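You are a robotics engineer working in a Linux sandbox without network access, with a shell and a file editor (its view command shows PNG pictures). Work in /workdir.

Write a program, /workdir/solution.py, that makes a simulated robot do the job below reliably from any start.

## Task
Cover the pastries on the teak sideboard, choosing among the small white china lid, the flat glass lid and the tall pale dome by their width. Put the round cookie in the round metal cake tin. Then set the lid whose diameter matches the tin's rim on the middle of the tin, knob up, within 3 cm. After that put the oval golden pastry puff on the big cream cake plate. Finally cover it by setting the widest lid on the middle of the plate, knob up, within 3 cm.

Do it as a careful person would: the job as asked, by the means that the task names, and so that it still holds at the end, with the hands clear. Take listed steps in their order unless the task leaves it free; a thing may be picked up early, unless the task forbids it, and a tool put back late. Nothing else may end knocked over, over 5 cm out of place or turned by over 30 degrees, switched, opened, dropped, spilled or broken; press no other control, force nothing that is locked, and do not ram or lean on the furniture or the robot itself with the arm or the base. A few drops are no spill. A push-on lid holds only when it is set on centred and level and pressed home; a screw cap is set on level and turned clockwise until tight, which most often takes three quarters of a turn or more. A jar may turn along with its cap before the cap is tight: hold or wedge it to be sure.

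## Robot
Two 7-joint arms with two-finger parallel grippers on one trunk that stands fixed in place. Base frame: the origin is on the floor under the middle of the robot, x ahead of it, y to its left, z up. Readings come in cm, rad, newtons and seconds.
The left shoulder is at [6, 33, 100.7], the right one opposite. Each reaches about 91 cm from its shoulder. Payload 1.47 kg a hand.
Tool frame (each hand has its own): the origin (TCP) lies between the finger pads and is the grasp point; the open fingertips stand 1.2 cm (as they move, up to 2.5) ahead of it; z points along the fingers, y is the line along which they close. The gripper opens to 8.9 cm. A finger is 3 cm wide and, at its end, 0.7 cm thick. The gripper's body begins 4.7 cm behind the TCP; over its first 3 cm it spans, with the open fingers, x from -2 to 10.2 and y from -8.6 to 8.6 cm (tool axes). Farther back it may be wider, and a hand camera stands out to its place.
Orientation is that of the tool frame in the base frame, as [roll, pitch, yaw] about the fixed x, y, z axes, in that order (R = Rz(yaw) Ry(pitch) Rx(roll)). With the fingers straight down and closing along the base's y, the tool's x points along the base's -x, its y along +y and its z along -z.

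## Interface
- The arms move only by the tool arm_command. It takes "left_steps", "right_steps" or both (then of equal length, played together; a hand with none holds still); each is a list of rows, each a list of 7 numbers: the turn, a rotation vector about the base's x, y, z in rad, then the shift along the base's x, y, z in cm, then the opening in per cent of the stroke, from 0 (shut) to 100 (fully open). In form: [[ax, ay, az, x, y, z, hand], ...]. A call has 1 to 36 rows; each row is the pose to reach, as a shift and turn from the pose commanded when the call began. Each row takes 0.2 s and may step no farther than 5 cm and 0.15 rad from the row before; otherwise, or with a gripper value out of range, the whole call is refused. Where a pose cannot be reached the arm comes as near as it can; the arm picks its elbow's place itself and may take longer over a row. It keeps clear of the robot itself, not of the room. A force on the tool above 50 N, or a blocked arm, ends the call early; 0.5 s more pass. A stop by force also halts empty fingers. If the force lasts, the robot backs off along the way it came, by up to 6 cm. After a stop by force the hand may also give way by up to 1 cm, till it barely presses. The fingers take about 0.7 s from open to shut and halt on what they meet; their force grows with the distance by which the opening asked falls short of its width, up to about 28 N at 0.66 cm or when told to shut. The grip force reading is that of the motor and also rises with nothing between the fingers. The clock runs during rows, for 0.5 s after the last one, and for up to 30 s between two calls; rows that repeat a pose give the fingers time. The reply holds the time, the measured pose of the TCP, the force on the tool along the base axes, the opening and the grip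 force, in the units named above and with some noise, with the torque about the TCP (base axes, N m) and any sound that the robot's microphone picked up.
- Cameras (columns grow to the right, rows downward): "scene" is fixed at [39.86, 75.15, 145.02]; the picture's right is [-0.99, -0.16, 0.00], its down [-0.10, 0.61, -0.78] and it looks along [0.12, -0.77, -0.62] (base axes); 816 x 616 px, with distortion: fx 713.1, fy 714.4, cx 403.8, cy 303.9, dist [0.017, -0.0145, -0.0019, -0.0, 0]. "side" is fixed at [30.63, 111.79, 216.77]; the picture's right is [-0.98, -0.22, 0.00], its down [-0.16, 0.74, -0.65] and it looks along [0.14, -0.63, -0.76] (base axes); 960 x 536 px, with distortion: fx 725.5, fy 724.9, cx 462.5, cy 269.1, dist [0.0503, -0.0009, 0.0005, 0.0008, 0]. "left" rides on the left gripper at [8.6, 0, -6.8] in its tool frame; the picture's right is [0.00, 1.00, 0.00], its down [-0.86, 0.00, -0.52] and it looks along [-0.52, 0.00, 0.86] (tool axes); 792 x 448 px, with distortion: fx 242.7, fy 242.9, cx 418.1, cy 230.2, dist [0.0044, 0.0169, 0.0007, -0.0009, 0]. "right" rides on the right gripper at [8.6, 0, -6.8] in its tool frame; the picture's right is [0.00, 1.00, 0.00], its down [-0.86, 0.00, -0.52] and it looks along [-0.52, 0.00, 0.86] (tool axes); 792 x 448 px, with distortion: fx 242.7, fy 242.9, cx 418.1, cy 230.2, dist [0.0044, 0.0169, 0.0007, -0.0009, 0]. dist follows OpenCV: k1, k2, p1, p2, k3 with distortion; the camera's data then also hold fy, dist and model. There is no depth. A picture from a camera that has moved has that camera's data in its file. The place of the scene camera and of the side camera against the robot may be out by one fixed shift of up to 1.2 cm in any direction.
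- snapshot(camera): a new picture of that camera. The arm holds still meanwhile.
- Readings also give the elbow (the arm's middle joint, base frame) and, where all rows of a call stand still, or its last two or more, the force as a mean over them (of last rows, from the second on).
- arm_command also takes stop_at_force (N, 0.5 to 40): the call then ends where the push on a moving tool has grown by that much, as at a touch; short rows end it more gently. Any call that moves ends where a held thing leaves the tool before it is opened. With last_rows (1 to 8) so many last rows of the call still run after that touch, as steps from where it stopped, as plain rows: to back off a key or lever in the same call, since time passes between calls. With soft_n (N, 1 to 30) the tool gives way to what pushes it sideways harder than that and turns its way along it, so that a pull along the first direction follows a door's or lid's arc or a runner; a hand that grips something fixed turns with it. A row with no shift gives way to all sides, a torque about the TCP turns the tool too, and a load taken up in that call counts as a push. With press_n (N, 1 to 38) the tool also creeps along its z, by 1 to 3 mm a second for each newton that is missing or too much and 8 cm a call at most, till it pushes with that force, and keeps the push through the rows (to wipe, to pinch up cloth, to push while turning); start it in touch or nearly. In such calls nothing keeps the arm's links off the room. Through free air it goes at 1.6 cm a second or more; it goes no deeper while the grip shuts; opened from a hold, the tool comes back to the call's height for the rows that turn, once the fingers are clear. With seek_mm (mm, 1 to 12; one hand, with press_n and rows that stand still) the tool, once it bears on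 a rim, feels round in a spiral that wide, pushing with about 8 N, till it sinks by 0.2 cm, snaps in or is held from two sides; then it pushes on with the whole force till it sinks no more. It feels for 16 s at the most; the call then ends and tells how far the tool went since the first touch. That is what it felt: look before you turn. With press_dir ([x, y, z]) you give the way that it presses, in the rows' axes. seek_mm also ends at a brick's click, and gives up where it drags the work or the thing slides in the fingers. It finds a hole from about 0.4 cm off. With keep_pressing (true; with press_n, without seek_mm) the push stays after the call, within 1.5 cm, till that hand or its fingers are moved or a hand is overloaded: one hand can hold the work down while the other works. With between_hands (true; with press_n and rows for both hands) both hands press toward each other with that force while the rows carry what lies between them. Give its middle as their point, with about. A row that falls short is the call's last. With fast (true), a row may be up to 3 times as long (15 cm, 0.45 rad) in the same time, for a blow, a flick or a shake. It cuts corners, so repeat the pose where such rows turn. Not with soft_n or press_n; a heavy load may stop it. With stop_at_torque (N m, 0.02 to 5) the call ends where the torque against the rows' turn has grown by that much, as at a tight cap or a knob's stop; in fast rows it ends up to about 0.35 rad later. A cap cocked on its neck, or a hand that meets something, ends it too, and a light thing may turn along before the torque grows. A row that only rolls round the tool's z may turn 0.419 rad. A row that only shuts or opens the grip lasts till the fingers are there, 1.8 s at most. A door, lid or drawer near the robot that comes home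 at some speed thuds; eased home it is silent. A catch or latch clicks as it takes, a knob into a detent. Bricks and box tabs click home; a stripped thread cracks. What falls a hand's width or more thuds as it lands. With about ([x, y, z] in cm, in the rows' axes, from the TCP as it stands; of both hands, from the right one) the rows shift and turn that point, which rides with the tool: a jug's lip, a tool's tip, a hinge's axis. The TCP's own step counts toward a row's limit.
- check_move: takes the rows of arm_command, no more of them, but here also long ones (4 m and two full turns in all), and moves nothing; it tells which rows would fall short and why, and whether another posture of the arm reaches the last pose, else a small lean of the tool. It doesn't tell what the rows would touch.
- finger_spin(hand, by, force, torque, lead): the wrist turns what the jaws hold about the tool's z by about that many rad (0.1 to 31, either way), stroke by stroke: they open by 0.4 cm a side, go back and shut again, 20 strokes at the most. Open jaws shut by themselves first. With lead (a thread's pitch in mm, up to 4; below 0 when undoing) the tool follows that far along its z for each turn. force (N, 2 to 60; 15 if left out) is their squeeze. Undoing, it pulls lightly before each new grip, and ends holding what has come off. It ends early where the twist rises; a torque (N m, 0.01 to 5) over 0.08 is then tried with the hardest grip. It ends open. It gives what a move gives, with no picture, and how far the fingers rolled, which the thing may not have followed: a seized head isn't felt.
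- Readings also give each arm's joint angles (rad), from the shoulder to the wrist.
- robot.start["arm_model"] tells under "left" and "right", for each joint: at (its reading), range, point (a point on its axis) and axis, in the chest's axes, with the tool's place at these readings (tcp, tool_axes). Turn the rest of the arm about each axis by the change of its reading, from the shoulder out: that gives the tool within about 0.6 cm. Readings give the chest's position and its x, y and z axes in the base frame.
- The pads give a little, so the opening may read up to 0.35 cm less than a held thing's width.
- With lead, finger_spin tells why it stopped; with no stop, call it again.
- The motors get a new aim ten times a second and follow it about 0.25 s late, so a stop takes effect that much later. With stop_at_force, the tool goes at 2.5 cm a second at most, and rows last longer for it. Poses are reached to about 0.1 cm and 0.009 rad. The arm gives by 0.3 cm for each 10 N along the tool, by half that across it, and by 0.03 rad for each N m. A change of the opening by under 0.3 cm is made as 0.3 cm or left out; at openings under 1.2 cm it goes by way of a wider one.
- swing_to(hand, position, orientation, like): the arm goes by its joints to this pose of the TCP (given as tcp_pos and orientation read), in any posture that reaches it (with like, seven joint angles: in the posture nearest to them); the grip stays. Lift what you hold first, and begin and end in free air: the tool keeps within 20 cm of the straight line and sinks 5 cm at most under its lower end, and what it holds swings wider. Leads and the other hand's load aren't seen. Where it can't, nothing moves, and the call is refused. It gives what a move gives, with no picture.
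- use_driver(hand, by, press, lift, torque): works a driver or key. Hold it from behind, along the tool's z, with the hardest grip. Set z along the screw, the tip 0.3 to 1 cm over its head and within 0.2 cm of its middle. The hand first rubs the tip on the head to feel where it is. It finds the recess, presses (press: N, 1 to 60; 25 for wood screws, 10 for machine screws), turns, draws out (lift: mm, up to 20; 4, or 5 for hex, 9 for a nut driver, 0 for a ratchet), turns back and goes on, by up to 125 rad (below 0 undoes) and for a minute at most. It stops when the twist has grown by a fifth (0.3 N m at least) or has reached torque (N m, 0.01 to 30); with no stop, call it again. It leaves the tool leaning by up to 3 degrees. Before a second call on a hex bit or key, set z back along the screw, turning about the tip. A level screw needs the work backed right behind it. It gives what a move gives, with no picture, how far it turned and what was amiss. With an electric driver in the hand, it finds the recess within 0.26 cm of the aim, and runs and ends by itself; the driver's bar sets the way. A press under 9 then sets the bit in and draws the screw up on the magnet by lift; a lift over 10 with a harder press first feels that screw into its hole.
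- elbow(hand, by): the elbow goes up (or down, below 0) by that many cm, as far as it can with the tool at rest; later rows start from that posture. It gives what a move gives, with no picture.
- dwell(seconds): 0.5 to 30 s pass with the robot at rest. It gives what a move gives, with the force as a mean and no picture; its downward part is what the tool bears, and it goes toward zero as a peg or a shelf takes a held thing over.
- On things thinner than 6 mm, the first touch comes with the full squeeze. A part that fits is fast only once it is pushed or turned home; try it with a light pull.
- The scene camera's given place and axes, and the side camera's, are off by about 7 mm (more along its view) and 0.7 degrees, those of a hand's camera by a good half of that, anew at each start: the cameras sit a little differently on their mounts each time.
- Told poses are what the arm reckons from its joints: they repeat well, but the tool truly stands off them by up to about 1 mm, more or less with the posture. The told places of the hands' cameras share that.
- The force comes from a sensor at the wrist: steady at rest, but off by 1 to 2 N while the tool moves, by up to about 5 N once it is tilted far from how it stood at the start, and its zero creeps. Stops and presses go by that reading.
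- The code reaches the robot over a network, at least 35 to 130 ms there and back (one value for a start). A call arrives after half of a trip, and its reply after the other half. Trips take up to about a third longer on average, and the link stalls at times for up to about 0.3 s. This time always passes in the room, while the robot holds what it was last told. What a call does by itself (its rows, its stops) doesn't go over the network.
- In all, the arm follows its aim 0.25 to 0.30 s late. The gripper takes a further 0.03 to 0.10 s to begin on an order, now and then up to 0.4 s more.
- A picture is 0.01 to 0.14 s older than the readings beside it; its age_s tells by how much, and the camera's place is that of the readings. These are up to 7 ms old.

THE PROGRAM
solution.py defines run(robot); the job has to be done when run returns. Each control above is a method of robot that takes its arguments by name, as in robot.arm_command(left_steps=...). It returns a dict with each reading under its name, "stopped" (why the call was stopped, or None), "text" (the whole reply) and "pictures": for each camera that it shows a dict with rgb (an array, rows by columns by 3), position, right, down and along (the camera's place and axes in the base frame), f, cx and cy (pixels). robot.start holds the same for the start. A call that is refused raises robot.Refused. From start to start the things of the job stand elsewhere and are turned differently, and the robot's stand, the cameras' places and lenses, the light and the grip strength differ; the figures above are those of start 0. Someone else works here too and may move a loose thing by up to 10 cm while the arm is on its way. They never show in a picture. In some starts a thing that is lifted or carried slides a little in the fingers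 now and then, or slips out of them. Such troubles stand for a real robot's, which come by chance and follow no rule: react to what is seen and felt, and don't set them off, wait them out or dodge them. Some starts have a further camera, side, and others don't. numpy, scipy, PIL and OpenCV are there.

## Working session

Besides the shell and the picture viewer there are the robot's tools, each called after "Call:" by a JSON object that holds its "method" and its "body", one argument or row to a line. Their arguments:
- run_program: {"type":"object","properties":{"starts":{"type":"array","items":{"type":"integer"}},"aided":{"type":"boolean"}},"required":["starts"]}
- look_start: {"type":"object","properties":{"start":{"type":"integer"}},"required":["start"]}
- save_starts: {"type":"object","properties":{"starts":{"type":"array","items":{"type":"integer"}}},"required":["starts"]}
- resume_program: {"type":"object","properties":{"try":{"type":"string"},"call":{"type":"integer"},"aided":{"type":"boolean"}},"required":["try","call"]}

Start 0 reads:
time: 0.0
left_tcp_pos: [37.38, 11.73, 115.23]
left_orientation: [3.142, 0.0, -3.142]
left_force: [0.0, 0.0, 0.0]
left_ft_torque: [0.0, 0.0, 0.0]
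left_finger_gap: 8.88
left_finger_force: 0.0
left_joint angles: [0.867, -0.302, -0.215, 1.808, -0.063, 1.628, -2.484]
left_elbow: [4.4, 36.69, 130.22]
right_tcp_pos: [35.66, -16.11, 111.76]
right_orientation: [-3.142, 0.0, -3.141]
right_force: [0.0, 0.0, 0.0]
right_ft_torque: [0.0, 0.0, 0.0]
right_finger_gap: 8.88
right_finger_force: 0.0
right_joint angles: [0.984, -0.48, -0.34, 2.033, -0.154, 1.566, -2.459]
right_elbow: [2.41, -41.61, 129.01]
chest position: [-0.01, 0.0, 100.69]
chest axes: [[1.0, -0.0002, 0.0], [0.0002, 1.0, 0.0], [0.0, 0.0, 1.0]]
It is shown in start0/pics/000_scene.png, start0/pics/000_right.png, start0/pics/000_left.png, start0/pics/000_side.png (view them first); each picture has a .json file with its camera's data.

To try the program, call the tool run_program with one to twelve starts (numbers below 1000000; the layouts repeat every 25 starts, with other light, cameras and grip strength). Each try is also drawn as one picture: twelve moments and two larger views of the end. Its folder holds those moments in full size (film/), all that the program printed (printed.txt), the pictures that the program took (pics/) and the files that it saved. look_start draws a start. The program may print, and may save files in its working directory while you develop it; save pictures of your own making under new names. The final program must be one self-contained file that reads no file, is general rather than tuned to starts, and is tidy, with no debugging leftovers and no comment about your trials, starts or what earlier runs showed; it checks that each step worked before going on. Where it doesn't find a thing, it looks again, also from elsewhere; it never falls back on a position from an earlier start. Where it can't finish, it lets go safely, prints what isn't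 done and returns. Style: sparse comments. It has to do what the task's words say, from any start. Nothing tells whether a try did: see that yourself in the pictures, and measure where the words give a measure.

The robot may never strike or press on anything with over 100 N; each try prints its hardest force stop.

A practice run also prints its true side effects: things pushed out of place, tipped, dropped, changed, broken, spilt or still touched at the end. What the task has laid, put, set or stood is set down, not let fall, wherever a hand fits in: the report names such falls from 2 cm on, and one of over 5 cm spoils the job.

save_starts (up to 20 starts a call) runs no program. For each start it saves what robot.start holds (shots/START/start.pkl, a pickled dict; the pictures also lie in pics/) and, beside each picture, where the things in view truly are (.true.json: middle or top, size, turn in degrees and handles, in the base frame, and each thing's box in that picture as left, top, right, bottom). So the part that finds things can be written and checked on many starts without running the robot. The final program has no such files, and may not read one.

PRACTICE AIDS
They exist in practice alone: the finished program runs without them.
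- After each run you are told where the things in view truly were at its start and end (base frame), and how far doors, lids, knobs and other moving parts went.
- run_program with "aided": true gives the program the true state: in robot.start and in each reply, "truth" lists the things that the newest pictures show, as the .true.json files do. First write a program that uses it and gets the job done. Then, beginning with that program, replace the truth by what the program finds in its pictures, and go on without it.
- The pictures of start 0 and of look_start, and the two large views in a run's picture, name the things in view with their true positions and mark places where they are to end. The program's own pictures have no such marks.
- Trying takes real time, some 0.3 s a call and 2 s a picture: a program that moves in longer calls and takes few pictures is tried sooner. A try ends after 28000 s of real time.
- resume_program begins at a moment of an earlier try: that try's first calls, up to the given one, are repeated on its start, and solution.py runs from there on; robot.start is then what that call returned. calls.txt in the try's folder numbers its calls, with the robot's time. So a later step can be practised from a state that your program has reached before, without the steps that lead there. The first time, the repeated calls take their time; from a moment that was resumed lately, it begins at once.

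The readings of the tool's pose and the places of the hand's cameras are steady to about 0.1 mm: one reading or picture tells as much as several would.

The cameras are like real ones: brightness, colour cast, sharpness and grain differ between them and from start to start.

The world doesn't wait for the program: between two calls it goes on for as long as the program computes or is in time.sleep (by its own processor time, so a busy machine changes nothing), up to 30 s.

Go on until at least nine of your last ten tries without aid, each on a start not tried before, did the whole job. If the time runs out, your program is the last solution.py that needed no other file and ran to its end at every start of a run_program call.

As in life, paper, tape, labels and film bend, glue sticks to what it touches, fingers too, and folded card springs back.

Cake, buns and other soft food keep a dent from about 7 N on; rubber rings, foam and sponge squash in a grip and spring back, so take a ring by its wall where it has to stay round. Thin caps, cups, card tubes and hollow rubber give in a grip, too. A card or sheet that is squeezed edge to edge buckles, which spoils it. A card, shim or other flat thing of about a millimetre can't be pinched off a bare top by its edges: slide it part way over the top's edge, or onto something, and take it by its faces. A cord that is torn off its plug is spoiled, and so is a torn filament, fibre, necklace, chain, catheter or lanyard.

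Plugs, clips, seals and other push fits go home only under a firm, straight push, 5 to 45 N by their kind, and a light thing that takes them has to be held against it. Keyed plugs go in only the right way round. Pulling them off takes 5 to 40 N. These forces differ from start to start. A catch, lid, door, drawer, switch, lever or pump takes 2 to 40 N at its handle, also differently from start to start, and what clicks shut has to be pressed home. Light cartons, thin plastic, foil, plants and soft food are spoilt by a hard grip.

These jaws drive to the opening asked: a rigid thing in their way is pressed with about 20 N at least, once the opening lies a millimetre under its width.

```bash
cd /workdir; ls -laR . | head -50; cat start0/pics/*.json | head -150; nproc; free -g; python3 -V; pip list 2>/dev/null
```

```text
.:
total 16
drwxr-xr-x  4 agent agent 4096 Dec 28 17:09 .
drwxr-xr-x 22 root  root  4096 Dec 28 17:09 ..
drwxr-xr-x  2 agent agent 4096 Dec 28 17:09 pics
drwxr-xr-x  3 agent agent 4096 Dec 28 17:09 start0

./pics:
total 8
drwxr-xr-x 2 agent agent 4096 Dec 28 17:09 .
drwxr-xr-x 4 agent agent 4096 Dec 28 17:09 ..

./start0:
total 12
drwxr-xr-x 3 agent agent 4096 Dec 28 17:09 .
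drwxr-xr-x 4 agent agent 4096 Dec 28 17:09 ..
drwxr-xr-x 2 agent agent 4096 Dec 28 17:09 pics

./start0/pics:
total 2356
drwxr-xr-x 2 agent agent   4096 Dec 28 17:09 .
drwxr-xr-x 3 agent agent   4096 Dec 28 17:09 ..
-rw-r--r-- 1 agent agent    270 Jan  1  1970 000_left.json
-rw-r--r-- 1 agent agent 432955 Jan  1  1970 000_left.png
-rw-r--r-- 1 agent agent    268 Jan  1  1970 000_right.json
-rw-r--r-- 1 agent agent 414403 Jan  1  1970 000_right.png
-rw-r--r-- 1 agent agent    273 Jan  1  1970 000_scene.json
-rw-r--r-- 1 agent agent 683347 Jan  1  1970 000_scene.png
-rw-r--r-- 1 agent agent    275 Jan  1  1970 000_side.json
-rw-r--r-- 1 agent agent 850092 Jan  1  1970 000_side.png
{"position": [28.75, 11.77, 121.97], "right": [-0.001, 1.0, 0.0012], "down": [0.8574, 0.0003, 0.5148], "along": [0.5148, 0.0015, -0.8574], "f": 242.7, "cx": 418.1, "cy": 230.2, "fy": 242.9, "dist": [0.0044, 0.0169, 0.0007, -0.0009, 0], "model": "radial", "age_s": 0.055}{"position": [27.0, -16.2, 118.61], "right": [-0.0011, 1.0, 0.0015], "down": [0.8572, 0.0002, 0.515], "along": [0.515, 0.0018, -0.8572], "f": 242.7, "cx": 418.1, "cy": 230.2, "fy": 242.9, "dist": [0.0044, 0.0169, 0.0007, -0.0009, 0], "model": "radial", "age_s": 0.045}{"position": [39.86, 75.15, 145.02], "right": [-0.9875, -0.1575, 0.0], "down": [-0.0977, 0.6128, -0.7842], "along": [0.1235, -0.7744, -0.6205], "f": 713.1, "cx": 403.8, "cy": 303.9, "fy": 714.4, "dist": [0.017, -0.0145, -0.0019, -0.0, 0], "model": "radial", "age_s": 0.081}{"position": [30.63, 111.79, 216.77], "right": [-0.9765, -0.2157, 0.0], "down": [-0.164, 0.7424, -0.6496], "along": [0.1401, -0.6343, -0.7603], "f": 725.5, "cx": 462.5, "cy": 269.1, "fy": 724.9, "dist": [0.0503, -0.0009, 0.0005, 0.0008, 0], "model": "radial", "age_s": 0.045}2
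               total        used        free      shared  buff/cache   available
Mem:               3           0           3           0           0           3
Swap:              0           0           0
Python 3.13.15
```

View /workdir/start0/pics/000_scene.png

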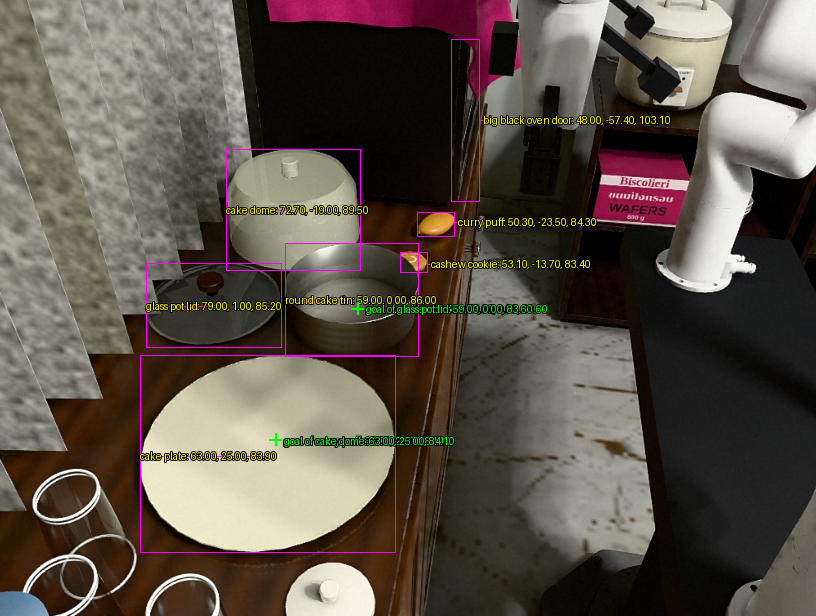

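View /workdir/start0/pics/000_right.png

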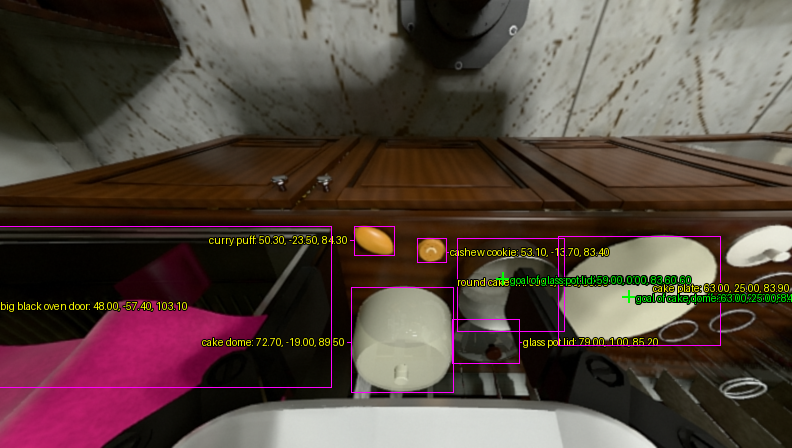

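View /workdir/start0/pics/000_left.png

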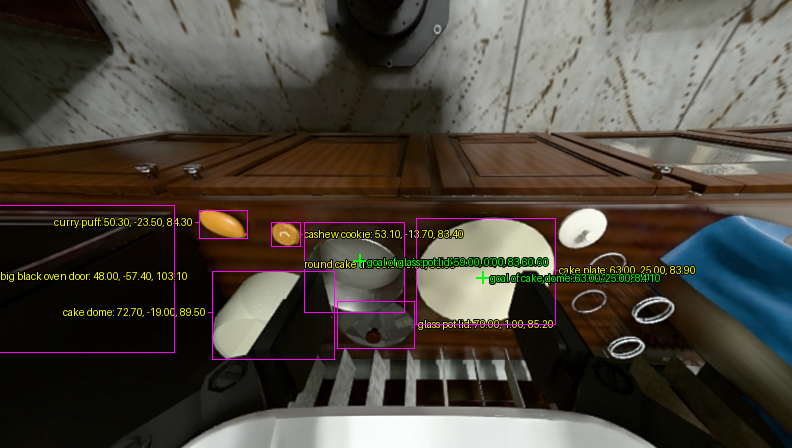

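View /workdir/start0/pics/000_side.png

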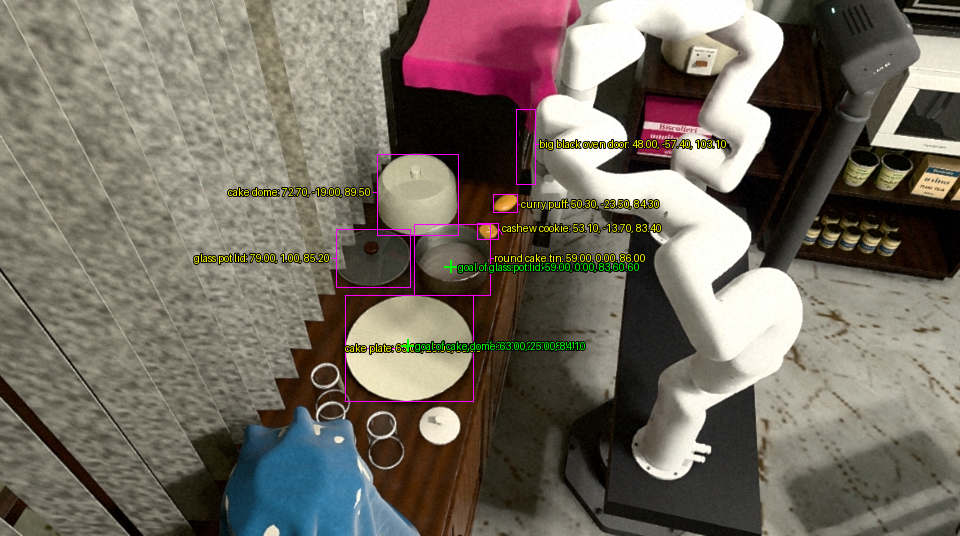

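Call:
{"method": "save_starts", "body": {
  "starts": [0,1,2,3,4,5,6,7,8,9,10,11,12,13,14,15,16,17,18,19]
}}

```text
shots/0: start.pkl, pics/000_scene.true.json, pics/000_right.true.json, pics/000_left.true.json, pics/000_side.true.json
shots/1: start.pkl, pics/000_scene.true.json, pics/000_right.true.json, pics/000_left.true.json, pics/000_side.true.json
shots/2: start.pkl, pics/000_scene.true.json, pics/000_right.true.json, pics/000_left.true.json, pics/000_side.true.json
shots/3: start.pkl, pics/000_scene.true.json, pics/000_right.true.json, pics/000_left.true.json, pics/000_side.true.json
shots/4: start.pkl, pics/000_scene.true.json, pics/000_right.true.json, pics/000_left.true.json, pics/000_side.true.json
shots/5: start.pkl, pics/000_scene.true.json, pics/000_right.true.json, pics/000_left.true.json, pics/000_side.true.json
shots/6: start.pkl, pics/000_scene.true.json, pics/000_right.true.json, pics/000_left.true.json, pics/000_side.true.json
shots/7: start.pkl, pics/000_scene.true.json, pics/000_right.true.json, pics/000_left.true.json, pics/000_side.true.json
shots/8: start.pkl, pics/000_scene.true.json, pics/000_right.true.json, pics/000_left.true.json, pics/000_side.true.json
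shots/9: start.pkl, pics/000_scene.true.json, pics/000_right.true.json, pics/000_left.true.json, pics/000_side.true.json
shots/10: start.pkl, pics/000_scene.true.json, pics/000_right.true.json, pics/000_left.true.json, pics/000_side.true.json
shots/11: start.pkl, pics/000_scene.true.json, pics/000_right.true.json, pics/000_left.true.json, pics/000_side.true.json
shots/12: start.pkl, pics/000_scene.true.json, pics/000_right.true.json, pics/000_left.true.json, pics/000_side.true.json
shots/13: start.pkl, pics/000_scene.true.json, pics/000_right.true.json, pics/000_left.true.json, pics/000_side.true.json
shots/14: start.pkl, pics/000_scene.true.json, pics/000_right.true.json, pics/000_left.true.json, pics/000_side.true.json
shots/15: start.pkl, pics/000_scene.true.json, pics/000_right.true.json, pics/000_left.true.json, pics/000_side.true.json
shots/16: start.pkl, pics/000_scene.true.json, pics/000_right.true.json, pics/000_left.true.json, pics/000_side.true.json
shots/17: start.pkl, pics/000_scene.true.json, pics/000_right.true.json, pics/000_left.true.json, pics/000_side.true.json
shots/18: start.pkl, pics/000_scene.true.json, pics/000_right.true.json, pics/000_left.true.json, pics/000_side.true.json
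shots/19: start.pkl, pics/000_scene.true.json, pics/000_right.true.json, pics/000_left.true.json, pics/000_side.true.json
```

```bash
cd /workdir; ls shots shots/0 shots/0/*; cat shots/0/pics/*true.json; python3 -c "
import numpy,scipy,cv2,PIL;print(numpy.__version__,scipy.__version__,cv2.__version__,PIL.__version__)"; python3 -c "import matplotlib"; python3 -c "import sklearn"; python3 -c "import torch"; which gcc
```

```text
shots/0/start.pkl

shots:
0
1
10
11
12
13
14
15
16
17
18
19
2
3
4
5
6
7
8
9

shots/0:
pics
start.pkl

shots/0/pics:
000_left.json
000_left.png
000_left.true.json
000_right.json
000_right.png
000_right.true.json
000_scene.json
000_scene.png
000_scene.true.json
000_side.json
000_side.png
000_side.true.json
{"time_s": 0.0, "things": [{"name": "cashew cookie", "centre": [53.1, -13.7, 83.4], "size": [4.8, 4.8, 0.9], "yaw": 81.0, "tilt": 0, "foot_top_z": [83.0, 83.9], "box": [271, 222, 300, 246]}, {"name": "round cake tin", "centre": [59.0, 0.0, 86.0], "size": [17.1, 18.0, 6.0], "yaw": -90.0, "tilt": 0, "foot_top_z": [83.0, 89.0], "box": [304, 222, 404, 312]}, {"name": "glass pot lid", "centre": [79.0, 1.0, 85.2], "size": [17.8, 17.8, 4.4], "yaw": -90.0, "tilt": 0, "foot_top_z": [83.0, 87.4], "box": [337, 301, 414, 348]}, {"name": "curry puff", "centre": [50.3, -23.5, 84.3], "size": [6.8, 3.8, 2.5], "yaw": -128.0, "tilt": 0, "foot_top_z": [83.0, 85.5], "box": [199, 210, 247, 238]}, {"name": "cake plate", "centre": [63.0, 25.0, 83.9], "size": [25.9, 25.9, 1.8], "yaw": -90.0, "tilt": 0, "foot_top_z": [83.0, 84.8], "box": [416, 218, 555, 324]}, {"name": "cake dome", "centre": [72.7, -19.0, 89.5], "size": [19.8, 20.8, 13.1], "yaw": -90.0, "tilt": 0, "foot_top_z": [83.0, 96.1], "box": [212, 271, 334, 359]}, {"name": "big black oven door", "centre": [48.0, -57.4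, 103.1], "handles": [[44.2, -57.3, 117.5]], "moves": "turns", "axis": [0.0, -1.0, 0.0], "pivot": [48.2, -61.0, 85.4], "now": 0.0, "shut_open": [0.0, 88.0], "box": [-339, 205, 174, 352]}]}{"time_s": 0.0, "things": [{"name": "cashew cookie", "centre": [53.1, -13.7, 83.4], "size": [4.8, 4.8, 0.9], "yaw": 81.0, "tilt": 0, "foot_top_z": [83.0, 83.9], "box": [417, 238, 446, 262]}, {"name": "round cake tin", "centre": [59.0, 0.0, 86.0], "size": [17.1, 18.0, 6.0], "yaw": -90.0, "tilt": 0, "foot_top_z": [83.0, 89.0], "box": [457, 238, 564, 331]}, {"name": "glass pot lid", "centre": [79.0, 1.0, 85.2], "size": [17.8, 17.8, 4.4], "yaw": -90.0, "tilt": 0, "foot_top_z": [83.0, 87.4], "box": [452, 319, 519, 363]}, {"name": "curry puff", "centre": [50.3, -23.5, 84.3], "size": [6.8, 3.8, 2.5], "yaw": -128.0, "tilt": 0, "foot_top_z": [83.0, 85.5], "box": [354, 226, 394, 255]}, {"name": "cake plate", "centre": [63.0, 25.0, 83.9], "size": [25.9, 25.9, 1.8], "yaw": -90.0, "tilt": 0, "foot_top_z": [83.0, 84.8], "box": [558, 236, 720, 345]}, {"name": "cake dome", "centre": [72.7, -19.0, 89.5], "size": [19.8, 20.8, 13.1], "yaw": -90.0, "tilt": 0, "foot_top_z": [83.0, 96.1], "box": [351, 287, 453, 392]}, {"name": "big black oven door", "centre": [48.0, -57.4, 103.1], "handles": [[44.2, -57.3, 117.5]], "moves": "turns", "axis": [0.0, -1.0, 0.0], "pivot": [48.2, -61.0, 85.4], "now": 0.0, "shut_open": [0.0, 88.0], "box": [-346, 226, 331, 387]}]}{"time_s": 0.0, "things": [{"name": "cashew cookie", "centre": [53.1, -13.7, 83.4], "size": [4.8, 4.8, 0.9], "yaw": 81.0, "tilt": 0, "foot_top_z": [83.0, 83.9], "box": [400, 252, 427, 272]}, {"name": "round cake tin", "centre": [59.0, 0.0, 86.0], "size": [17.1, 18.0, 6.0], "yaw": -90.0, "tilt": 0, "foot_top_z": [83.0, 89.0], "box": [285, 243, 418, 356]}, {"name":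 "glass pot lid", "centre": [79.0, 1.0, 85.2], "size": [17.8, 17.8, 4.4], "yaw": -90.0, "tilt": 0, "foot_top_z": [83.0, 87.4], "box": [146, 263, 281, 347]}, {"name": "curry puff", "centre": [50.3, -23.5, 84.3], "size": [6.8, 3.8, 2.5], "yaw": -128.0, "tilt": 0, "foot_top_z": [83.0, 85.5], "box": [417, 212, 454, 236]}, {"name": "cake plate", "centre": [63.0, 25.0, 83.9], "size": [25.9, 25.9, 1.8], "yaw": -90.0, "tilt": 0, "foot_top_z": [83.0, 84.8], "box": [140, 355, 395, 552]}, {"name": "cake dome", "centre": [72.7, -19.0, 89.5], "size": [19.8, 20.8, 13.1], "yaw": -90.0, "tilt": 0, "foot_top_z": [83.0, 96.1], "box": [226, 149, 360, 270]}, {"name": "big black oven door", "centre": [48.0, -57.4, 103.1], "handles": [[44.2, -57.3, 117.5]], "moves": "turns", "axis": [0.0, -1.0, 0.0], "pivot": [48.2, -61.0, 85.4], "now": 0.0, "shut_open": [0.0, 88.0], "box": [451, 39, 479, 201]}]}{"time_s": 0.0, "things": [{"name": "cashew cookie", "centre": [53.1, -13.7, 83.4], "size": [4.8, 4.8, 0.9], "yaw": 81.0, "tilt": 0, "foot_top_z": [83.0, 83.9], "box": [477, 223, 498, 239]}, {"name": "round cake tin", "centre": [59.0, 0.0, 86.0], "size": [17.1, 18.0, 6.0], "yaw": -90.0, "tilt": 0, "foot_top_z": [83.0, 89.0], "box": [414, 224, 490, 295]}, {"name": "glass pot lid", "centre": [79.0, 1.0, 85.2], "size": [17.8, 17.8, 4.4], "yaw": -90.0, "tilt": 0, "foot_top_z": [83.0, 87.4], "box": [336, 229, 410, 287]}, {"name": "curry puff", "centre": [50.3, -23.5, 84.3], "size": [6.8, 3.8, 2.5], "yaw": -128.0, "tilt": 0, "foot_top_z": [83.0, 85.5], "box": [493, 194, 517, 212]}, {"name": "cake plate", "centre": [63.0, 25.0, 83.9], "size": [25.9, 25.9, 1.8], "yaw": -90.0, "tilt": 0, "foot_top_z": [83.0, 84.8], "box": [345, 295, 473, 401]}, {"name": "cake dome", "centre": [72.7, -19.0, 89.5], "size": [19.8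, 20.8, 13.1], "yaw": -90.0, "tilt": 0, "foot_top_z": [83.0, 96.1], "box": [377, 154, 458, 235]}, {"name": "big black oven door", "centre": [48.0, -57.4, 103.1], "handles": [[44.2, -57.3, 117.5]], "moves": "turns", "axis": [0.0, -1.0, 0.0], "pivot": [48.2, -61.0, 85.4], "now": 0.0, "shut_open": [0.0, 88.0], "box": [516, 109, 535, 184]}]}2.3.5 1.16.1 4.12.0 12.3.0Traceback (most recent call last):
  File "<string>", line 1, in <module>
    import matplotlib
ModuleNotFoundError: No module named 'matplotlib'
Traceback (most recent call last):
  File "<string>", line 1, in <module>
    import sklearn
ModuleNotFoundError: No module named 'sklearn'
Traceback (most recent call last):
  File "<string>", line 1, in <module>
    import torch
ModuleNotFoundError: No module named 'torch'
which: no gcc in (/usr/local/sbin:/usr/local/bin:/usr/sbin:/usr/bin:/sbin:/bin)
```

```bash
cd /workdir; cat > lib_dev.py <<'E'
import pickle, json, glob, numpy as np, cv2
def load(s):
    st=pickle.load(open(f'/workdir/shots/{s}/start.pkl','rb'))
    th={}
    for f in glob.glob(f'/workdir/shots/{s}/pics/*.true.json'):
        for t in json.load(open(f))['things']: th[t['name']]=t
    return st,th
E
python3 -c "
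from lib_dev import *
st,th=load(0)
for k,v in st.items():
    if k=='pictures':
        for c,p in v.items(): print(c,{a:(b.shape if a=='rgb' else b) for a,b in p.items()})
    else: print(k,v)
for s in range(20):
    st,th=load(s)
    print(s,list(st['pictures']),st['left_tcp_pos'],st['right_tcp_pos'],st['chest position'],st['pictures']['scene']['position'])
    for n in sorted(th):
        t=th[n]; print('   ',n,t['centre'],t.get('size'),t.get('yaw'),t.get('foot_top_z'))
"
```

```text
stopped None
text time: 0.0
left_tcp_pos: [37.38, 11.73, 115.23]
left_orientation: [3.142, 0.0, -3.142]
left_force: [0.0, 0.0, 0.0]
left_ft_torque: [0.0, 0.0, 0.0]
left_finger_gap: 8.88
left_finger_force: 0.0
left_joint angles: [0.867, -0.302, -0.215, 1.808, -0.063, 1.628, -2.484]
left_elbow: [4.4, 36.69, 130.22]
right_tcp_pos: [35.66, -16.11, 111.76]
right_orientation: [-3.142, 0.0, -3.141]
right_force: [0.0, 0.0, 0.0]
right_ft_torque: [0.0, 0.0, 0.0]
right_finger_gap: 8.88
right_finger_force: 0.0
right_joint angles: [0.984, -0.48, -0.34, 2.033, -0.154, 1.566, -2.459]
right_elbow: [2.41, -41.61, 129.01]
chest position: [-0.01, 0.0, 100.69]
chest axes: [[1.0, -0.0002, 0.0], [0.0002, 1.0, 0.0], [0.0, 0.0, 1.0]]
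time 0.0
left_tcp_pos [37.38, 11.73, 115.23]
left_orientation [3.142, 0.0, -3.142]
left_force [0.0, 0.0, 0.0]
left_ft_torque [0.0, 0.0, 0.0]
left_finger_gap 8.88
left_finger_force 0.0
left_joint angles [0.867, -0.302, -0.215, 1.808, -0.063, 1.628, -2.484]
left_elbow [4.4, 36.69, 130.22]
right_tcp_pos [35.66, -16.11, 111.76]
right_orientation [-3.142, 0.0, -3.141]
right_force [0.0, 0.0, 0.0]
right_ft_torque [0.0, 0.0, 0.0]
right_finger_gap 8.88
right_finger_force 0.0
right_joint angles [0.984, -0.48, -0.34, 2.033, -0.154, 1.566, -2.459]
right_elbow [2.41, -41.61, 129.01]
chest position [-0.01, 0.0, 100.69]
chest axes [[1.0, -0.0002, 0.0], [0.0002, 1.0, 0.0], [0.0, 0.0, 1.0]]
scene {'position': array([ 39.86,  75.15, 145.02]), 'right': array([-0.9875, -0.1575,  0.    ]), 'down': array([-0.0977,  0.6128, -0.7842]), 'along': array([ 0.1235, -0.7744, -0.6205]), 'f': 713.1, 'cx': 403.8, 'cy': 303.9, 'fy': 714.4, 'dist': array([ 0.017 , -0.0145, -0.0019, -0.    ,  0.    ]), 'model': 'radial', 'age_s': 0.081, 'rgb': (616, 816, 3)}
right {'position': array([ 27.  , -16.2 , 118.61]), 'right': array([-0.0011,  1.    ,  0.0015]), 'down': array([8.572e-01, 2.000e-04, 5.150e-01]), 'along': array([ 0.515 ,  0.0018, -0.8572]), 'f': 242.7, 'cx': 418.1, 'cy': 230.2, 'fy': 242.9, 'dist': array([ 0.0044,  0.0169,  0.0007, -0.0009,  0.    ]), 'model': 'radial', 'age_s': 0.045, 'rgb': (448, 792, 3)}
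left {'position': array([ 28.75,  11.77, 121.97]), 'right': array([-0.001 ,  1.    ,  0.0012]), 'down': array([8.574e-01, 3.000e-04, 5.148e-01]), 'along': array([ 0.5148,  0.0015, -0.8574]), 'f': 242.7, 'cx': 418.1, 'cy': 230.2, 'fy': 242.9, 'dist': array([ 0.0044,  0.0169,  0.0007, -0.0009,  0.    ]), 'model': 'radial', 'age_s': 0.055, 'rgb': (448, 792, 3)}
side {'position': array([ 30.63, 111.79, 216.77]), 'right': array([-0.9765, -0.2157,  0.    ]), 'down': array([-0.164 ,  0.7424, -0.6496]), 'along': array([ 0.1401, -0.6343, -0.7603]), 'f': 725.5, 'cx': 462.5, 'cy': 269.1, 'fy': 724.9, 'dist': array([ 0.0503, -0.0009,  0.0005,  0.0008,  0.    ]), 'model': 'radial', 'age_s': 0.045, 'rgb': (536, 960, 3)}
arm_model {'left': {'at': [0.8676, -0.30264, -0.21555, 1.80868, -0.06336, 1.62909, -2.48378], 'range': [[-3.05433, 3.05433], [-2.02458, 2.05949], [-3.05433, 3.05433], [-0.05236, 3.15905], [-3.05433, 3.05433], [-1.65806, 3.10669], [-3.05433, 3.05433]], 'point': [[6.0, 33.0, 0.0], [6.0, 33.0, 0.0], [0.35, 39.66, 27.97], [4.38, 36.65, 29.5], [31.38, 16.41, 39.21], [31.38, 16.41, 39.21], [37.39, 11.76, 29.5]], 'axis': [[0.0, 0.0, -1.0], [0.7628, 0.6466, 0.0], [0.1927, -0.2273, -0.9546], [0.6132, 0.7874, -0.0637], [-0.7899, 0.6104, -0.058], [0.6115, 0.7913, -0.0005], [0.0005, 0.0003, 1.0]], 'slides': [False, False, False, False, False, False, False], 'tcp': [37.38, 11.76, 14.52], 'tool_axes': [[-1.0, 0.0001, 0.0005], [0.0001, 1.0, -0.0003], [-0.0005, -0.0003, -1.0]]}, 'right': {'at': [0.98489, -0.48014, -0.33982, 2.03331, -0.15446, 1.56486, -2.45987], 'range': [[-3.05433, 3.05433], [-2.02458, 2.05949], [-3.05433, 3.05433], [-0.05236, 3.15905], [-3.05433, 3.05433], [-1.65806, 3.10669], [-3.05433, 3.05433]], 'point': [[6.0, -33.0, 0.0], [6.0, -33.0, 0.0], [-1.48, -44.28, 25.99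], [2.4, -41.59, 28.27], [29.78, -20.9, 35.73], [29.78, -20.9, 35.73], [35.68, -16.11, 26.03]], 'axis': [[0.0, 0.0, 1.0], [-0.8332, 0.553, 0.0], [-0.2554, -0.3849, 0.8869], [-0.6221, 0.7677, 0.154], [0.7764, 0.6303, -0.0059], [-0.6303, 0.7764, 0.0002], [-0.0001, 0.0002, -1.0]], 'slides': [False, False, False, False, False, False, False], 'tcp': [35.68, -16.11, 11.05], 'tool_axes': [[-1.0, -0.0002, 0.0001], [-0.0002, 1.0, 0.0002], [-0.0001, 0.0002, -1.0]]}}
0 ['scene', 'right', 'left', 'side'] [37.38, 11.73, 115.23] [35.66, -16.11, 111.76] [-0.01, 0.0, 100.69] [ 39.86  75.15 145.02]
    big black oven door [48.0, -57.4, 103.1] None None None
    cake dome [72.7, -19.0, 89.5] [19.8, 20.8, 13.1] -90.0 [83.0, 96.1]
    cake plate [63.0, 25.0, 83.9] [25.9, 25.9, 1.8] -90.0 [83.0, 84.8]
    cashew cookie [53.1, -13.7, 83.4] [4.8, 4.8, 0.9] 81.0 [83.0, 83.9]
    curry puff [50.3, -23.5, 84.3] [6.8, 3.8, 2.5] -128.0 [83.0, 85.5]
    glass pot lid [79.0, 1.0, 85.2] [17.8, 17.8, 4.4] -90.0 [83.0, 87.4]
    round cake tin [59.0, 0.0, 86.0] [17.1, 18.0, 6.0] -90.0 [83.0, 89.0]
1 ['scene', 'right', 'left', 'side'] [38.24, 8.3, 113.17] [39.67, -23.84, 109.67] [-0.0, 0.0, 100.71] [ 60.29  62.85 156.16]
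    big black oven door [43.0, -62.4, 103.1] None None None
    cake dome [67.7, -24.0, 89.5] [19.8, 20.8, 13.1] -90.0 [83.0, 96.1]
    cake plate [58.0, 20.0, 83.9] [25.9, 25.9, 1.8] -90.0 [83.0, 84.8]
    cashew cookie [51.4, -22.0, 83.4] [4.8, 4.8, 0.9] 22.0 [83.0, 83.9]
    china mug lid [47.0, 37.0, 84.5] [8.1, 8.1, 3.0] -90.0 [83.0, 86.0]
    curry puff [44.8, -25.1, 84.3] [6.8, 3.8, 2.5] -87.0 [83.0, 85.5]
    glass pot lid [74.0, -4.0, 85.2] [17.8, 17.8, 4.4] -90.0 [83.0, 87.4]
    pink towel [51.4, -66.0, 117.3] None None None
    round cake tin [54.0, -5.0, 86.0] [17.1, 18.0, 6.0] -90.0 [83.0, 89.0]
2 ['scene', 'right', 'left', 'side'] [36.04, 15.34, 116.69] [37.13, -12.56, 112.72] [-0.0, 0.01, 100.72] [ 59.35  74.11 149.15]
    cake dome [77.7, -19.0, 89.5] [19.8, 20.8, 13.1] -90.0 [83.0, 96.1]
    cake plate [68.0, 25.0, 83.9] [25.9, 25.9, 1.8] -90.0 [83.0, 84.8]
    cashew cookie [59.6, -13.8, 83.4] [4.8, 4.8, 0.9] 41.0 [83.0, 83.9]
    curry puff [57.9, -24.6, 84.3] [6.8, 3.8, 2.5] -164.0 [83.0, 85.5]
    glass pot lid [84.0, 1.0, 85.2] [17.8, 17.8, 4.4] -90.0 [83.0, 87.4]
    round cake tin [64.0, 0.0, 86.0] [17.1, 18.0, 6.0] -90.0 [83.0, 89.0]
3 ['scene', 'right', 'left', 'side'] [36.12, 15.14, 109.14] [37.01, -12.71, 108.97] [0.0, 0.0, 100.71] [ 68.84  70.78 159.69]
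    big black oven door [48.0, -52.3, 103.1] None None None
    cake dome [72.7, -14.0, 89.5] [19.8, 20.8, 13.1] -90.0 [83.0, 96.1]
    cake plate [63.0, 30.0, 83.9] [25.9, 25.9, 1.8] -90.0 [83.0, 84.8]
    cashew cookie [51.7, -8.1, 83.4] [4.8, 4.8, 0.9] 16.0 [83.0, 83.9]
    china mug lid [52.0, 47.0, 84.5] [8.1, 8.1, 3.0] -90.0 [83.0, 86.0]
    curry puff [49.7, -19.7, 84.3] [6.8, 3.8, 2.5] 43.0 [83.0, 85.5]
    glass pot lid [79.0, 6.0, 85.2] [17.8, 17.8, 4.4] -90.0 [83.0, 87.4]
    round cake tin [60.0, 6.2, 86.0] [17.1, 18.0, 6.0] -180.0 [83.0, 89.0]
4 ['scene', 'right', 'left', 'side'] [35.32, 17.08, 116.86] [44.79, -20.29, 107.55] [-0.0, -0.0, 100.71] [ 68.49 101.17 170.62]
    big black oven door [48.0, -57.3, 103.1] None None None
    cake dome [72.7, -19.0, 89.5] [19.8, 20.8, 13.1] -90.0 [83.0, 96.1]
    cake plate [63.0, 25.0, 83.9] [25.9, 25.9, 1.8] -90.0 [83.0, 84.8]
    cashew cookie [55.5, -15.0, 83.4] [4.8, 4.8, 0.9] 9.0 [83.0, 83.9]
    china mug lid [52.0, 42.0, 84.5] [8.1, 8.1, 3.0] -90.0 [83.0, 86.0]
    curry puff [56.5, -23.3, 84.3] [6.8, 3.8, 2.5] 142.0 [83.0, 85.5]
    glass pot lid [79.0, 1.0, 85.2] [17.8, 17.8, 4.4] -90.0 [83.0, 87.4]
    pink towel [56.4, -61.0, 117.3] None None None
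    round cake tin [59.0, 0.0, 86.0] [17.1, 18.0, 6.0] -90.0 [83.0, 89.0]
5 ['scene', 'right', 'left', 'side'] [33.99, 19.4, 115.93] [35.96, -15.5, 111.49] [-0.01, 0.0, 100.69] [ 73.81  59.9  167.63]
    big black oven door [48.0, -52.4, 103.1] None None None
    cake dome [72.7, -14.0, 89.5] [19.8, 20.8, 13.1] -90.0 [83.0, 96.1]
    cake plate [63.0, 30.0, 83.9] [25.9, 25.9, 1.8] -90.0 [83.0, 84.8]
    cashew cookie [54.0, -10.0, 83.4] [4.8, 4.8, 0.9] -90.0 [83.0, 83.9]
    curry puff [57.2, -17.9, 84.3] [6.8, 3.8, 2.5] -140.0 [83.0, 85.5]
    glass pot lid [79.0, 6.0, 85.2] [17.8, 17.8, 4.4] -90.0 [83.0, 87.4]
    round cake tin [55.8, 6.4, 86.0] [17.1, 18.0, 6.0] -179.0 [83.0, 89.0]
6 ['scene', 'right', 'left', 'side'] [36.57, 13.99, 116.67] [36.28, -14.72, 115.42] [-0.01, 0.01, 100.72] [ 38.76  84.53 186.97]
    cake dome [72.7, -19.0, 89.5] [19.8, 20.8, 13.1] -90.0 [83.0, 96.1]
    cake plate [63.0, 25.0, 83.9] [25.9, 25.9, 1.8] -90.0 [83.0, 84.8]
    cashew cookie [56.2, -14.8, 83.4] [4.8, 4.8, 0.9] 42.0 [83.0, 83.9]
    curry puff [50.6, -24.0, 84.3] [6.8, 3.8, 2.5] 135.0 [83.0, 85.5]
    glass pot lid [79.0, 1.0, 85.2] [17.8, 17.8, 4.4] -90.0 [83.0, 87.4]
    round cake tin [59.0, 0.0, 86.0] [17.1, 18.0, 6.0] -90.0 [83.0, 89.0]
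7 ['scene', 'right', 'left', 'side'] [35.77, 15.96, 108.81] [41.21, -21.07, 109.41] [0.01, -0.0, 100.7] [ 71.16  66.52 158.88]
    big black oven door [48.0, -57.4, 103.1] None None None
    cake dome [72.7, -19.0, 89.5] [19.8, 20.8, 13.1] -90.0 [83.0, 96.1]
    cake plate [63.0, 25.0, 83.9] [25.9, 25.9, 1.8] -90.0 [83.0, 84.8]
    cashew cookie [50.2, -16.3, 83.4] [4.8, 4.8, 0.9] -44.0 [83.0, 83.9]
    china mug lid [52.0, 42.0, 84.5] [8.1, 8.1, 3.0] -90.0 [83.0, 86.0]
    curry puff [52.1, -23.3, 84.3] [6.8, 3.8, 2.5] 6.0 [83.0, 85.5]
    glass pot lid [79.0, 1.0, 85.2] [17.8, 17.8, 4.4] -90.0 [83.0, 87.4]
    pink towel [56.4, -61.0, 117.3] None None None
    round cake tin [59.0, 0.0, 86.0] [17.1, 18.0, 6.0] -90.0 [83.0, 89.0]
8 ['scene', 'right', 'left', 'side'] [36.31, 14.61, 111.93] [36.27, -14.94, 111.53] [-0.01, -0.01, 100.69] [ 73.6   77.84 195.2 ]
    big black oven door [48.0, -57.4, 103.1] None None None
    cake dome [72.7, -19.0, 89.5] [19.8, 20.8, 13.1] -90.0 [83.0, 96.1]
    cake plate [63.0, 25.0, 83.9] [25.9, 25.9, 1.8] -90.0 [83.0, 84.8]
    cashew cookie [52.3, -13.9, 83.4] [4.8, 4.8, 0.9] 170.0 [83.0, 83.9]
    china mug lid [52.0, 42.0, 84.5] [8.1, 8.1, 3.0] -90.0 [83.0, 86.0]
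    curry puff [50.2, -25.4, 84.3] [6.8, 3.8, 2.5] 26.0 [83.0, 85.5]
    glass pot lid [79.0, 1.0, 85.2] [17.8, 17.8, 4.4] -90.0 [83.0, 87.4]
    round cake tin [59.0, 1.3, 86.0] [17.1, 18.0, 6.0] 87.0 [83.0, 89.0]
9 ['scene', 'right', 'left', 'side'] [36.15, 15.14, 110.14] [38.47, -25.76, 110.48] [0.01, -0.01, 100.7] [ 42.84 104.95 160.55]
    big black oven door [43.0, -62.4, 103.1] None None None
    cake dome [67.7, -24.0, 89.5] [19.8, 20.8, 13.1] -90.0 [83.0, 96.1]
    cake plate [58.0, 20.0, 83.9] [25.9, 25.9, 1.8] -90.0 [83.0, 84.8]
    cashew cookie [44.0, -22.6, 83.4] [4.8, 4.8, 0.9] 88.0 [83.0, 83.9]
    china mug lid [47.0, 37.0, 84.5] [8.1, 8.1, 3.0] -90.0 [83.0, 86.0]
    curry puff [52.7, -22.8, 84.3] [6.8, 3.8, 2.5] 109.0 [83.0, 85.5]
    drinking glass [56.0, 45.0, 88.8] [6.5, 6.5, 11.5] -90.0 [83.0, 94.5]
    glass pot lid [74.0, -4.0, 85.2] [17.8, 17.8, 4.4] -90.0 [83.0, 87.4]
    pink towel [51.4, -66.0, 117.3] None None None
    round cake tin [54.0, -5.0, 86.0] [17.1, 18.0, 6.0] -90.0 [83.0, 89.0]
10 ['scene', 'right', 'left', 'side'] [46.27, -0.56, 111.25] [36.73, -38.13, 110.78] [-0.0, 0.0, 100.69] [ 94.21  -8.8  168.27]
    cake dome [41.6, -61.3, 89.5] [19.8, 20.8, 13.1] -135.0 [83.0, 96.1]
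    cake plate [65.8, -23.3, 83.9] [25.9, 25.9, 1.8] -135.0 [83.0, 84.8]
    cashew cookie [28.6, -43.6, 83.4] [4.8, 4.8, 0.9] 121.0 [83.0, 83.9]
    china mug lid [70.0, -3.5, 84.5] [8.1, 8.1, 3.0] -135.0 [83.0, 86.0]
    curry puff [22.4, -50.3, 84.3] [6.8, 3.8, 2.5] 108.0 [83.0, 85.5]
    drinking glass [82.0, -4.2, 88.8] [6.5, 6.5, 11.5] -135.0 [83.0, 94.5]
    glass pot lid [60.1, -51.6, 85.2] [17.8, 17.8, 4.4] -135.0 [83.0, 87.4]
    round cake tin [45.3, -38.2, 86.0] [17.1, 18.0, 6.0] -135.0 [83.0, 89.0]
11 ['scene', 'right', 'left', 'side'] [35.09, 17.22, 111.44] [42.22, -18.89, 108.21] [0.0, -0.0, 100.7] [ 78.97  59.97 167.24]
    big black oven door [53.0, -52.3, 103.1] None None None
    cake dome [77.7, -14.0, 89.5] [19.8, 20.8, 13.1] -90.0 [83.0, 96.1]
    cake plate [68.0, 30.0, 83.9] [25.9, 25.9, 1.8] -90.0 [83.0, 84.8]
    cashew cookie [62.9, -9.1, 83.4] [4.8, 4.8, 0.9] -11.0 [83.0, 83.9]
    curry puff [59.6, -18.7, 84.3] [6.8, 3.8, 2.5] -156.0 [83.0, 85.5]
    glass pot lid [84.0, 6.0, 85.2] [17.8, 17.8, 4.4] -90.0 [83.0, 87.4]
    pink towel [61.4, -56.0, 117.3] None None None
    round cake tin [64.0, 5.0, 86.0] [17.1, 18.0, 6.0] -90.0 [83.0, 89.0]
12 ['scene', 'right', 'left', 'side'] [37.04, 12.71, 113.13] [32.77, -21.35, 114.35] [0.01, -0.01, 100.71] [ 38.55  49.58 165.56]
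    cake dome [72.7, -24.0, 89.5] [19.8, 20.8, 13.1] -90.0 [83.0, 96.1]
    cake plate [63.0, 20.0, 83.9] [25.9, 25.9, 1.8] -90.0 [83.0, 84.8]
    cashew cookie [55.9, -22.0, 83.4] [4.8, 4.8, 0.9] -104.0 [83.0, 83.9]
    china mug lid [52.0, 37.0, 84.5] [8.1, 8.1, 3.0] -90.0 [83.0, 86.0]
    curry puff [49.3, -25.7, 84.3] [6.8, 3.8, 2.5] -80.0 [83.0, 85.5]
    glass pot lid [79.0, -4.0, 85.2] [17.8, 17.8, 4.4] -90.0 [83.0, 87.4]
    round cake tin [59.0, -5.0, 86.0] [17.1, 18.0, 6.0] -90.0 [83.0, 89.0]
13 ['scene', 'right', 'left', 'side'] [37.65, 10.76, 110.46] [35.2, -17.08, 110.3] [0.0, -0.03, 100.71] [ 39.59  72.04 141.53]
    cake dome [67.7, -24.0, 89.5] [19.8, 20.8, 13.1] -90.0 [83.0, 96.1]
    cake plate [58.0, 20.0, 83.9] [25.9, 25.9, 1.8] -90.0 [83.0, 84.8]
    cashew cookie [50.6, -20.6, 83.4] [4.8, 4.8, 0.9] -103.0 [83.0, 83.9]
    china mug lid [47.0, 37.0, 84.5] [8.1, 8.1, 3.0] -90.0 [83.0, 86.0]
    curry puff [46.6, -29.3, 84.3] [6.8, 3.8, 2.5] 108.0 [83.0, 85.5]
    drinking glass [56.0, 45.0, 88.8] [6.5, 6.5, 11.5] -90.0 [83.0, 94.5]
    glass pot lid [74.0, -4.0, 85.2] [17.8, 17.8, 4.4] -90.0 [83.0, 87.4]
    round cake tin [54.0, -5.0, 86.0] [17.1, 18.0, 6.0] -90.0 [83.0, 89.0]
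14 ['scene', 'right', 'left', 'side'] [35.42, 16.57, 112.84] [44.84, -19.73, 107.63] [0.01, -0.01, 100.72] [ 40.4   53.8  170.02]
    big black oven door [48.0, -57.3, 103.1] None None None
    cake dome [72.7, -19.0, 89.5] [19.8, 20.8, 13.1] -90.0 [83.0, 96.1]
    cake plate [63.0, 25.0, 83.9] [25.9, 25.9, 1.8] -90.0 [83.0, 84.8]
    cashew cookie [49.6, -13.6, 83.4] [4.8, 4.8, 0.9] -145.0 [83.0, 83.9]
    china mug lid [52.0, 42.0, 84.5] [8.1, 8.1, 3.0] -90.0 [83.0, 86.0]
    curry puff [51.8, -23.2, 84.3] [6.8, 3.8, 2.5] 73.0 [83.0, 85.5]
    glass pot lid [79.0, 1.0, 85.2] [17.8, 17.8, 4.4] -90.0 [83.0, 87.4]
    pink towel [56.4, -61.0, 117.3] None None None
    round cake tin [58.4, 1.7, 86.0] [17.1, 18.0, 6.0] 91.0 [83.0, 89.0]
15 ['scene', 'right', 'left', 'side'] [42.57, 18.17, 108.01] [35.72, -15.94, 116.04] [-0.01, 0.01, 100.71] [ 55.48  76.16 144.77]
    cake dome [77.7, -19.0, 89.5] [19.8, 20.8, 13.1] -90.0 [83.0, 96.1]
    cake plate [68.0, 25.0, 83.9] [25.9, 25.9, 1.8] -90.0 [83.0, 84.8]
    cashew cookie [61.5, -14.7, 83.4] [4.8, 4.8, 0.9] -56.0 [83.0, 83.9]
    china mug lid [57.0, 42.0, 84.5] [8.1, 8.1, 3.0] -90.0 [83.0, 86.0]
    curry puff [55.5, -21.9, 84.3] [6.8, 3.8, 2.5] 7.0 [83.0, 85.5]
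    drinking glass [66.0, 50.0, 88.8] [6.5, 6.5, 11.5] -90.0 [83.0, 94.5]
    glass pot lid [84.0, 1.0, 85.2] [17.8, 17.8, 4.4] -90.0 [83.0, 87.4]
    round cake tin [64.0, 0.0, 86.0] [17.1, 18.0, 6.0] -90.0 [83.0, 89.0]
16 ['scene', 'right', 'left', 'side'] [36.86, 13.04, 115.4] [37.11, -12.64, 109.67] [0.01, 0.01, 100.69] [ 67.7  80.1 192.5]
    cake dome [72.7, -19.0, 89.5] [19.8, 20.8, 13.1] -90.0 [83.0, 96.1]
    cake plate [63.0, 25.0, 83.9] [25.9, 25.9, 1.8] -90.0 [83.0, 84.8]
    cashew cookie [57.5, -13.8, 83.4] [4.8, 4.8, 0.9] -74.0 [83.0, 83.9]
    curry puff [51.0, -23.3, 84.3] [6.8, 3.8, 2.5] 69.0 [83.0, 85.5]
    glass pot lid [79.0, 1.0, 85.2] [17.8, 17.8, 4.4] -90.0 [83.0, 87.4]
    round cake tin [59.0, 0.0, 86.0] [17.1, 18.0, 6.0] -90.0 [83.0, 89.0]
17 ['scene', 'right', 'left', 'side'] [36.48, 14.26, 112.88] [37.24, -12.01, 107.43] [0.01, 0.01, 100.7] [ 74.94  71.87 199.82]
    cake dome [72.7, -19.0, 89.5] [19.8, 20.8, 13.1] -90.0 [83.0, 96.1]
    cake plate [63.0, 25.0, 83.9] [25.9, 25.9, 1.8] -90.0 [83.0, 84.8]
    cashew cookie [50.6, -12.4, 83.4] [4.8, 4.8, 0.9] 178.0 [83.0, 83.9]
    china mug lid [52.0, 42.0, 84.5] [8.1, 8.1, 3.0] -90.0 [83.0, 86.0]
    curry puff [49.7, -23.5, 84.3] [6.8, 3.8, 2.5] 24.0 [83.0, 85.5]
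    glass pot lid [79.0, 1.0, 85.2] [17.8, 17.8, 4.4] -90.0 [83.0, 87.4]
    round cake tin [59.0, 0.0, 86.0] [17.1, 18.0, 6.0] -90.0 [83.0, 89.0]
18 ['scene', 'right', 'left', 'side'] [37.14, 12.4, 110.67] [35.56, -16.35, 116.57] [-0.01, -0.0, 100.69] [ 69.48  67.46 157.38]
    big black oven door [48.0, -57.4, 103.1] None None None
    cake dome [72.7, -19.0, 89.5] [19.8, 20.8, 13.1] -90.0 [83.0, 96.1]
    cake plate [63.0, 25.0, 83.9] [25.9, 25.9, 1.8] -90.0 [83.0, 84.8]
    cashew cookie [52.7, -13.4, 83.4] [4.8, 4.8, 0.9] 139.0 [83.0, 83.9]
    china mug lid [52.0, 42.0, 84.5] [8.1, 8.1, 3.0] -90.0 [83.0, 86.0]
    curry puff [56.6, -23.6, 84.3] [6.8, 3.8, 2.5] -118.0 [83.0, 85.5]
    glass pot lid [79.0, 1.0, 85.2] [17.8, 17.8, 4.4] -90.0 [83.0, 87.4]
    round cake tin [59.0, 0.0, 86.0] [17.1, 18.0, 6.0] -90.0 [83.0, 89.0]
19 ['scene', 'right', 'left', 'side'] [41.92, 19.63, 108.7] [34.28, -18.81, 112.4] [-0.0, 0.01, 100.71] [ 89.08  55.79 166.58]
    cake dome [82.7, -19.0, 89.5] [19.8, 20.8, 13.1] -90.0 [83.0, 96.1]
    cake plate [73.0, 25.0, 83.9] [25.9, 25.9, 1.8] -90.0 [83.0, 84.8]
    cashew cookie [65.7, -14.2, 83.4] [4.8, 4.8, 0.9] 70.0 [83.0, 83.9]
    china mug lid [62.0, 42.0, 84.5] [8.1, 8.1, 3.0] -90.0 [83.0, 86.0]
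    curry puff [64.0, -25.0, 84.3] [6.8, 3.8, 2.5] -90.0 [83.0, 85.5]
    glass pot lid [89.0, 1.0, 85.2] [17.8, 17.8, 4.4] -90.0 [83.0, 87.4]
    round cake tin [69.0, 0.0, 86.0] [17.1, 18.0, 6.0] -90.0 [83.0, 89.0]
```

Call:
{"method": "save_starts", "body": {
  "starts": [20,21,22,23,24,35,60,44]
}}

```text
shots/20: start.pkl, pics/000_scene.true.json, pics/000_right.true.json, pics/000_left.true.json, pics/000_side.true.json
shots/21: start.pkl, pics/000_scene.true.json, pics/000_right.true.json, pics/000_left.true.json, pics/000_side.true.json
shots/22: start.pkl, pics/000_scene.true.json, pics/000_right.true.json, pics/000_left.true.json, pics/000_side.true.json
shots/23: start.pkl, pics/000_scene.true.json, pics/000_right.true.json, pics/000_left.true.json, pics/000_side.true.json
shots/24: start.pkl, pics/000_scene.true.json, pics/000_right.true.json, pics/000_left.true.json, pics/000_side.true.json
shots/35: start.pkl, pics/000_scene.true.json, pics/000_right.true.json, pics/000_left.true.json, pics/000_side.true.json
shots/60: start.pkl, pics/000_scene.true.json, pics/000_right.true.json, pics/000_left.true.json, pics/000_side.true.json
shots/44: start.pkl, pics/000_scene.true.json, pics/000_right.true.json, pics/000_left.true.json, pics/000_side.true.json
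```

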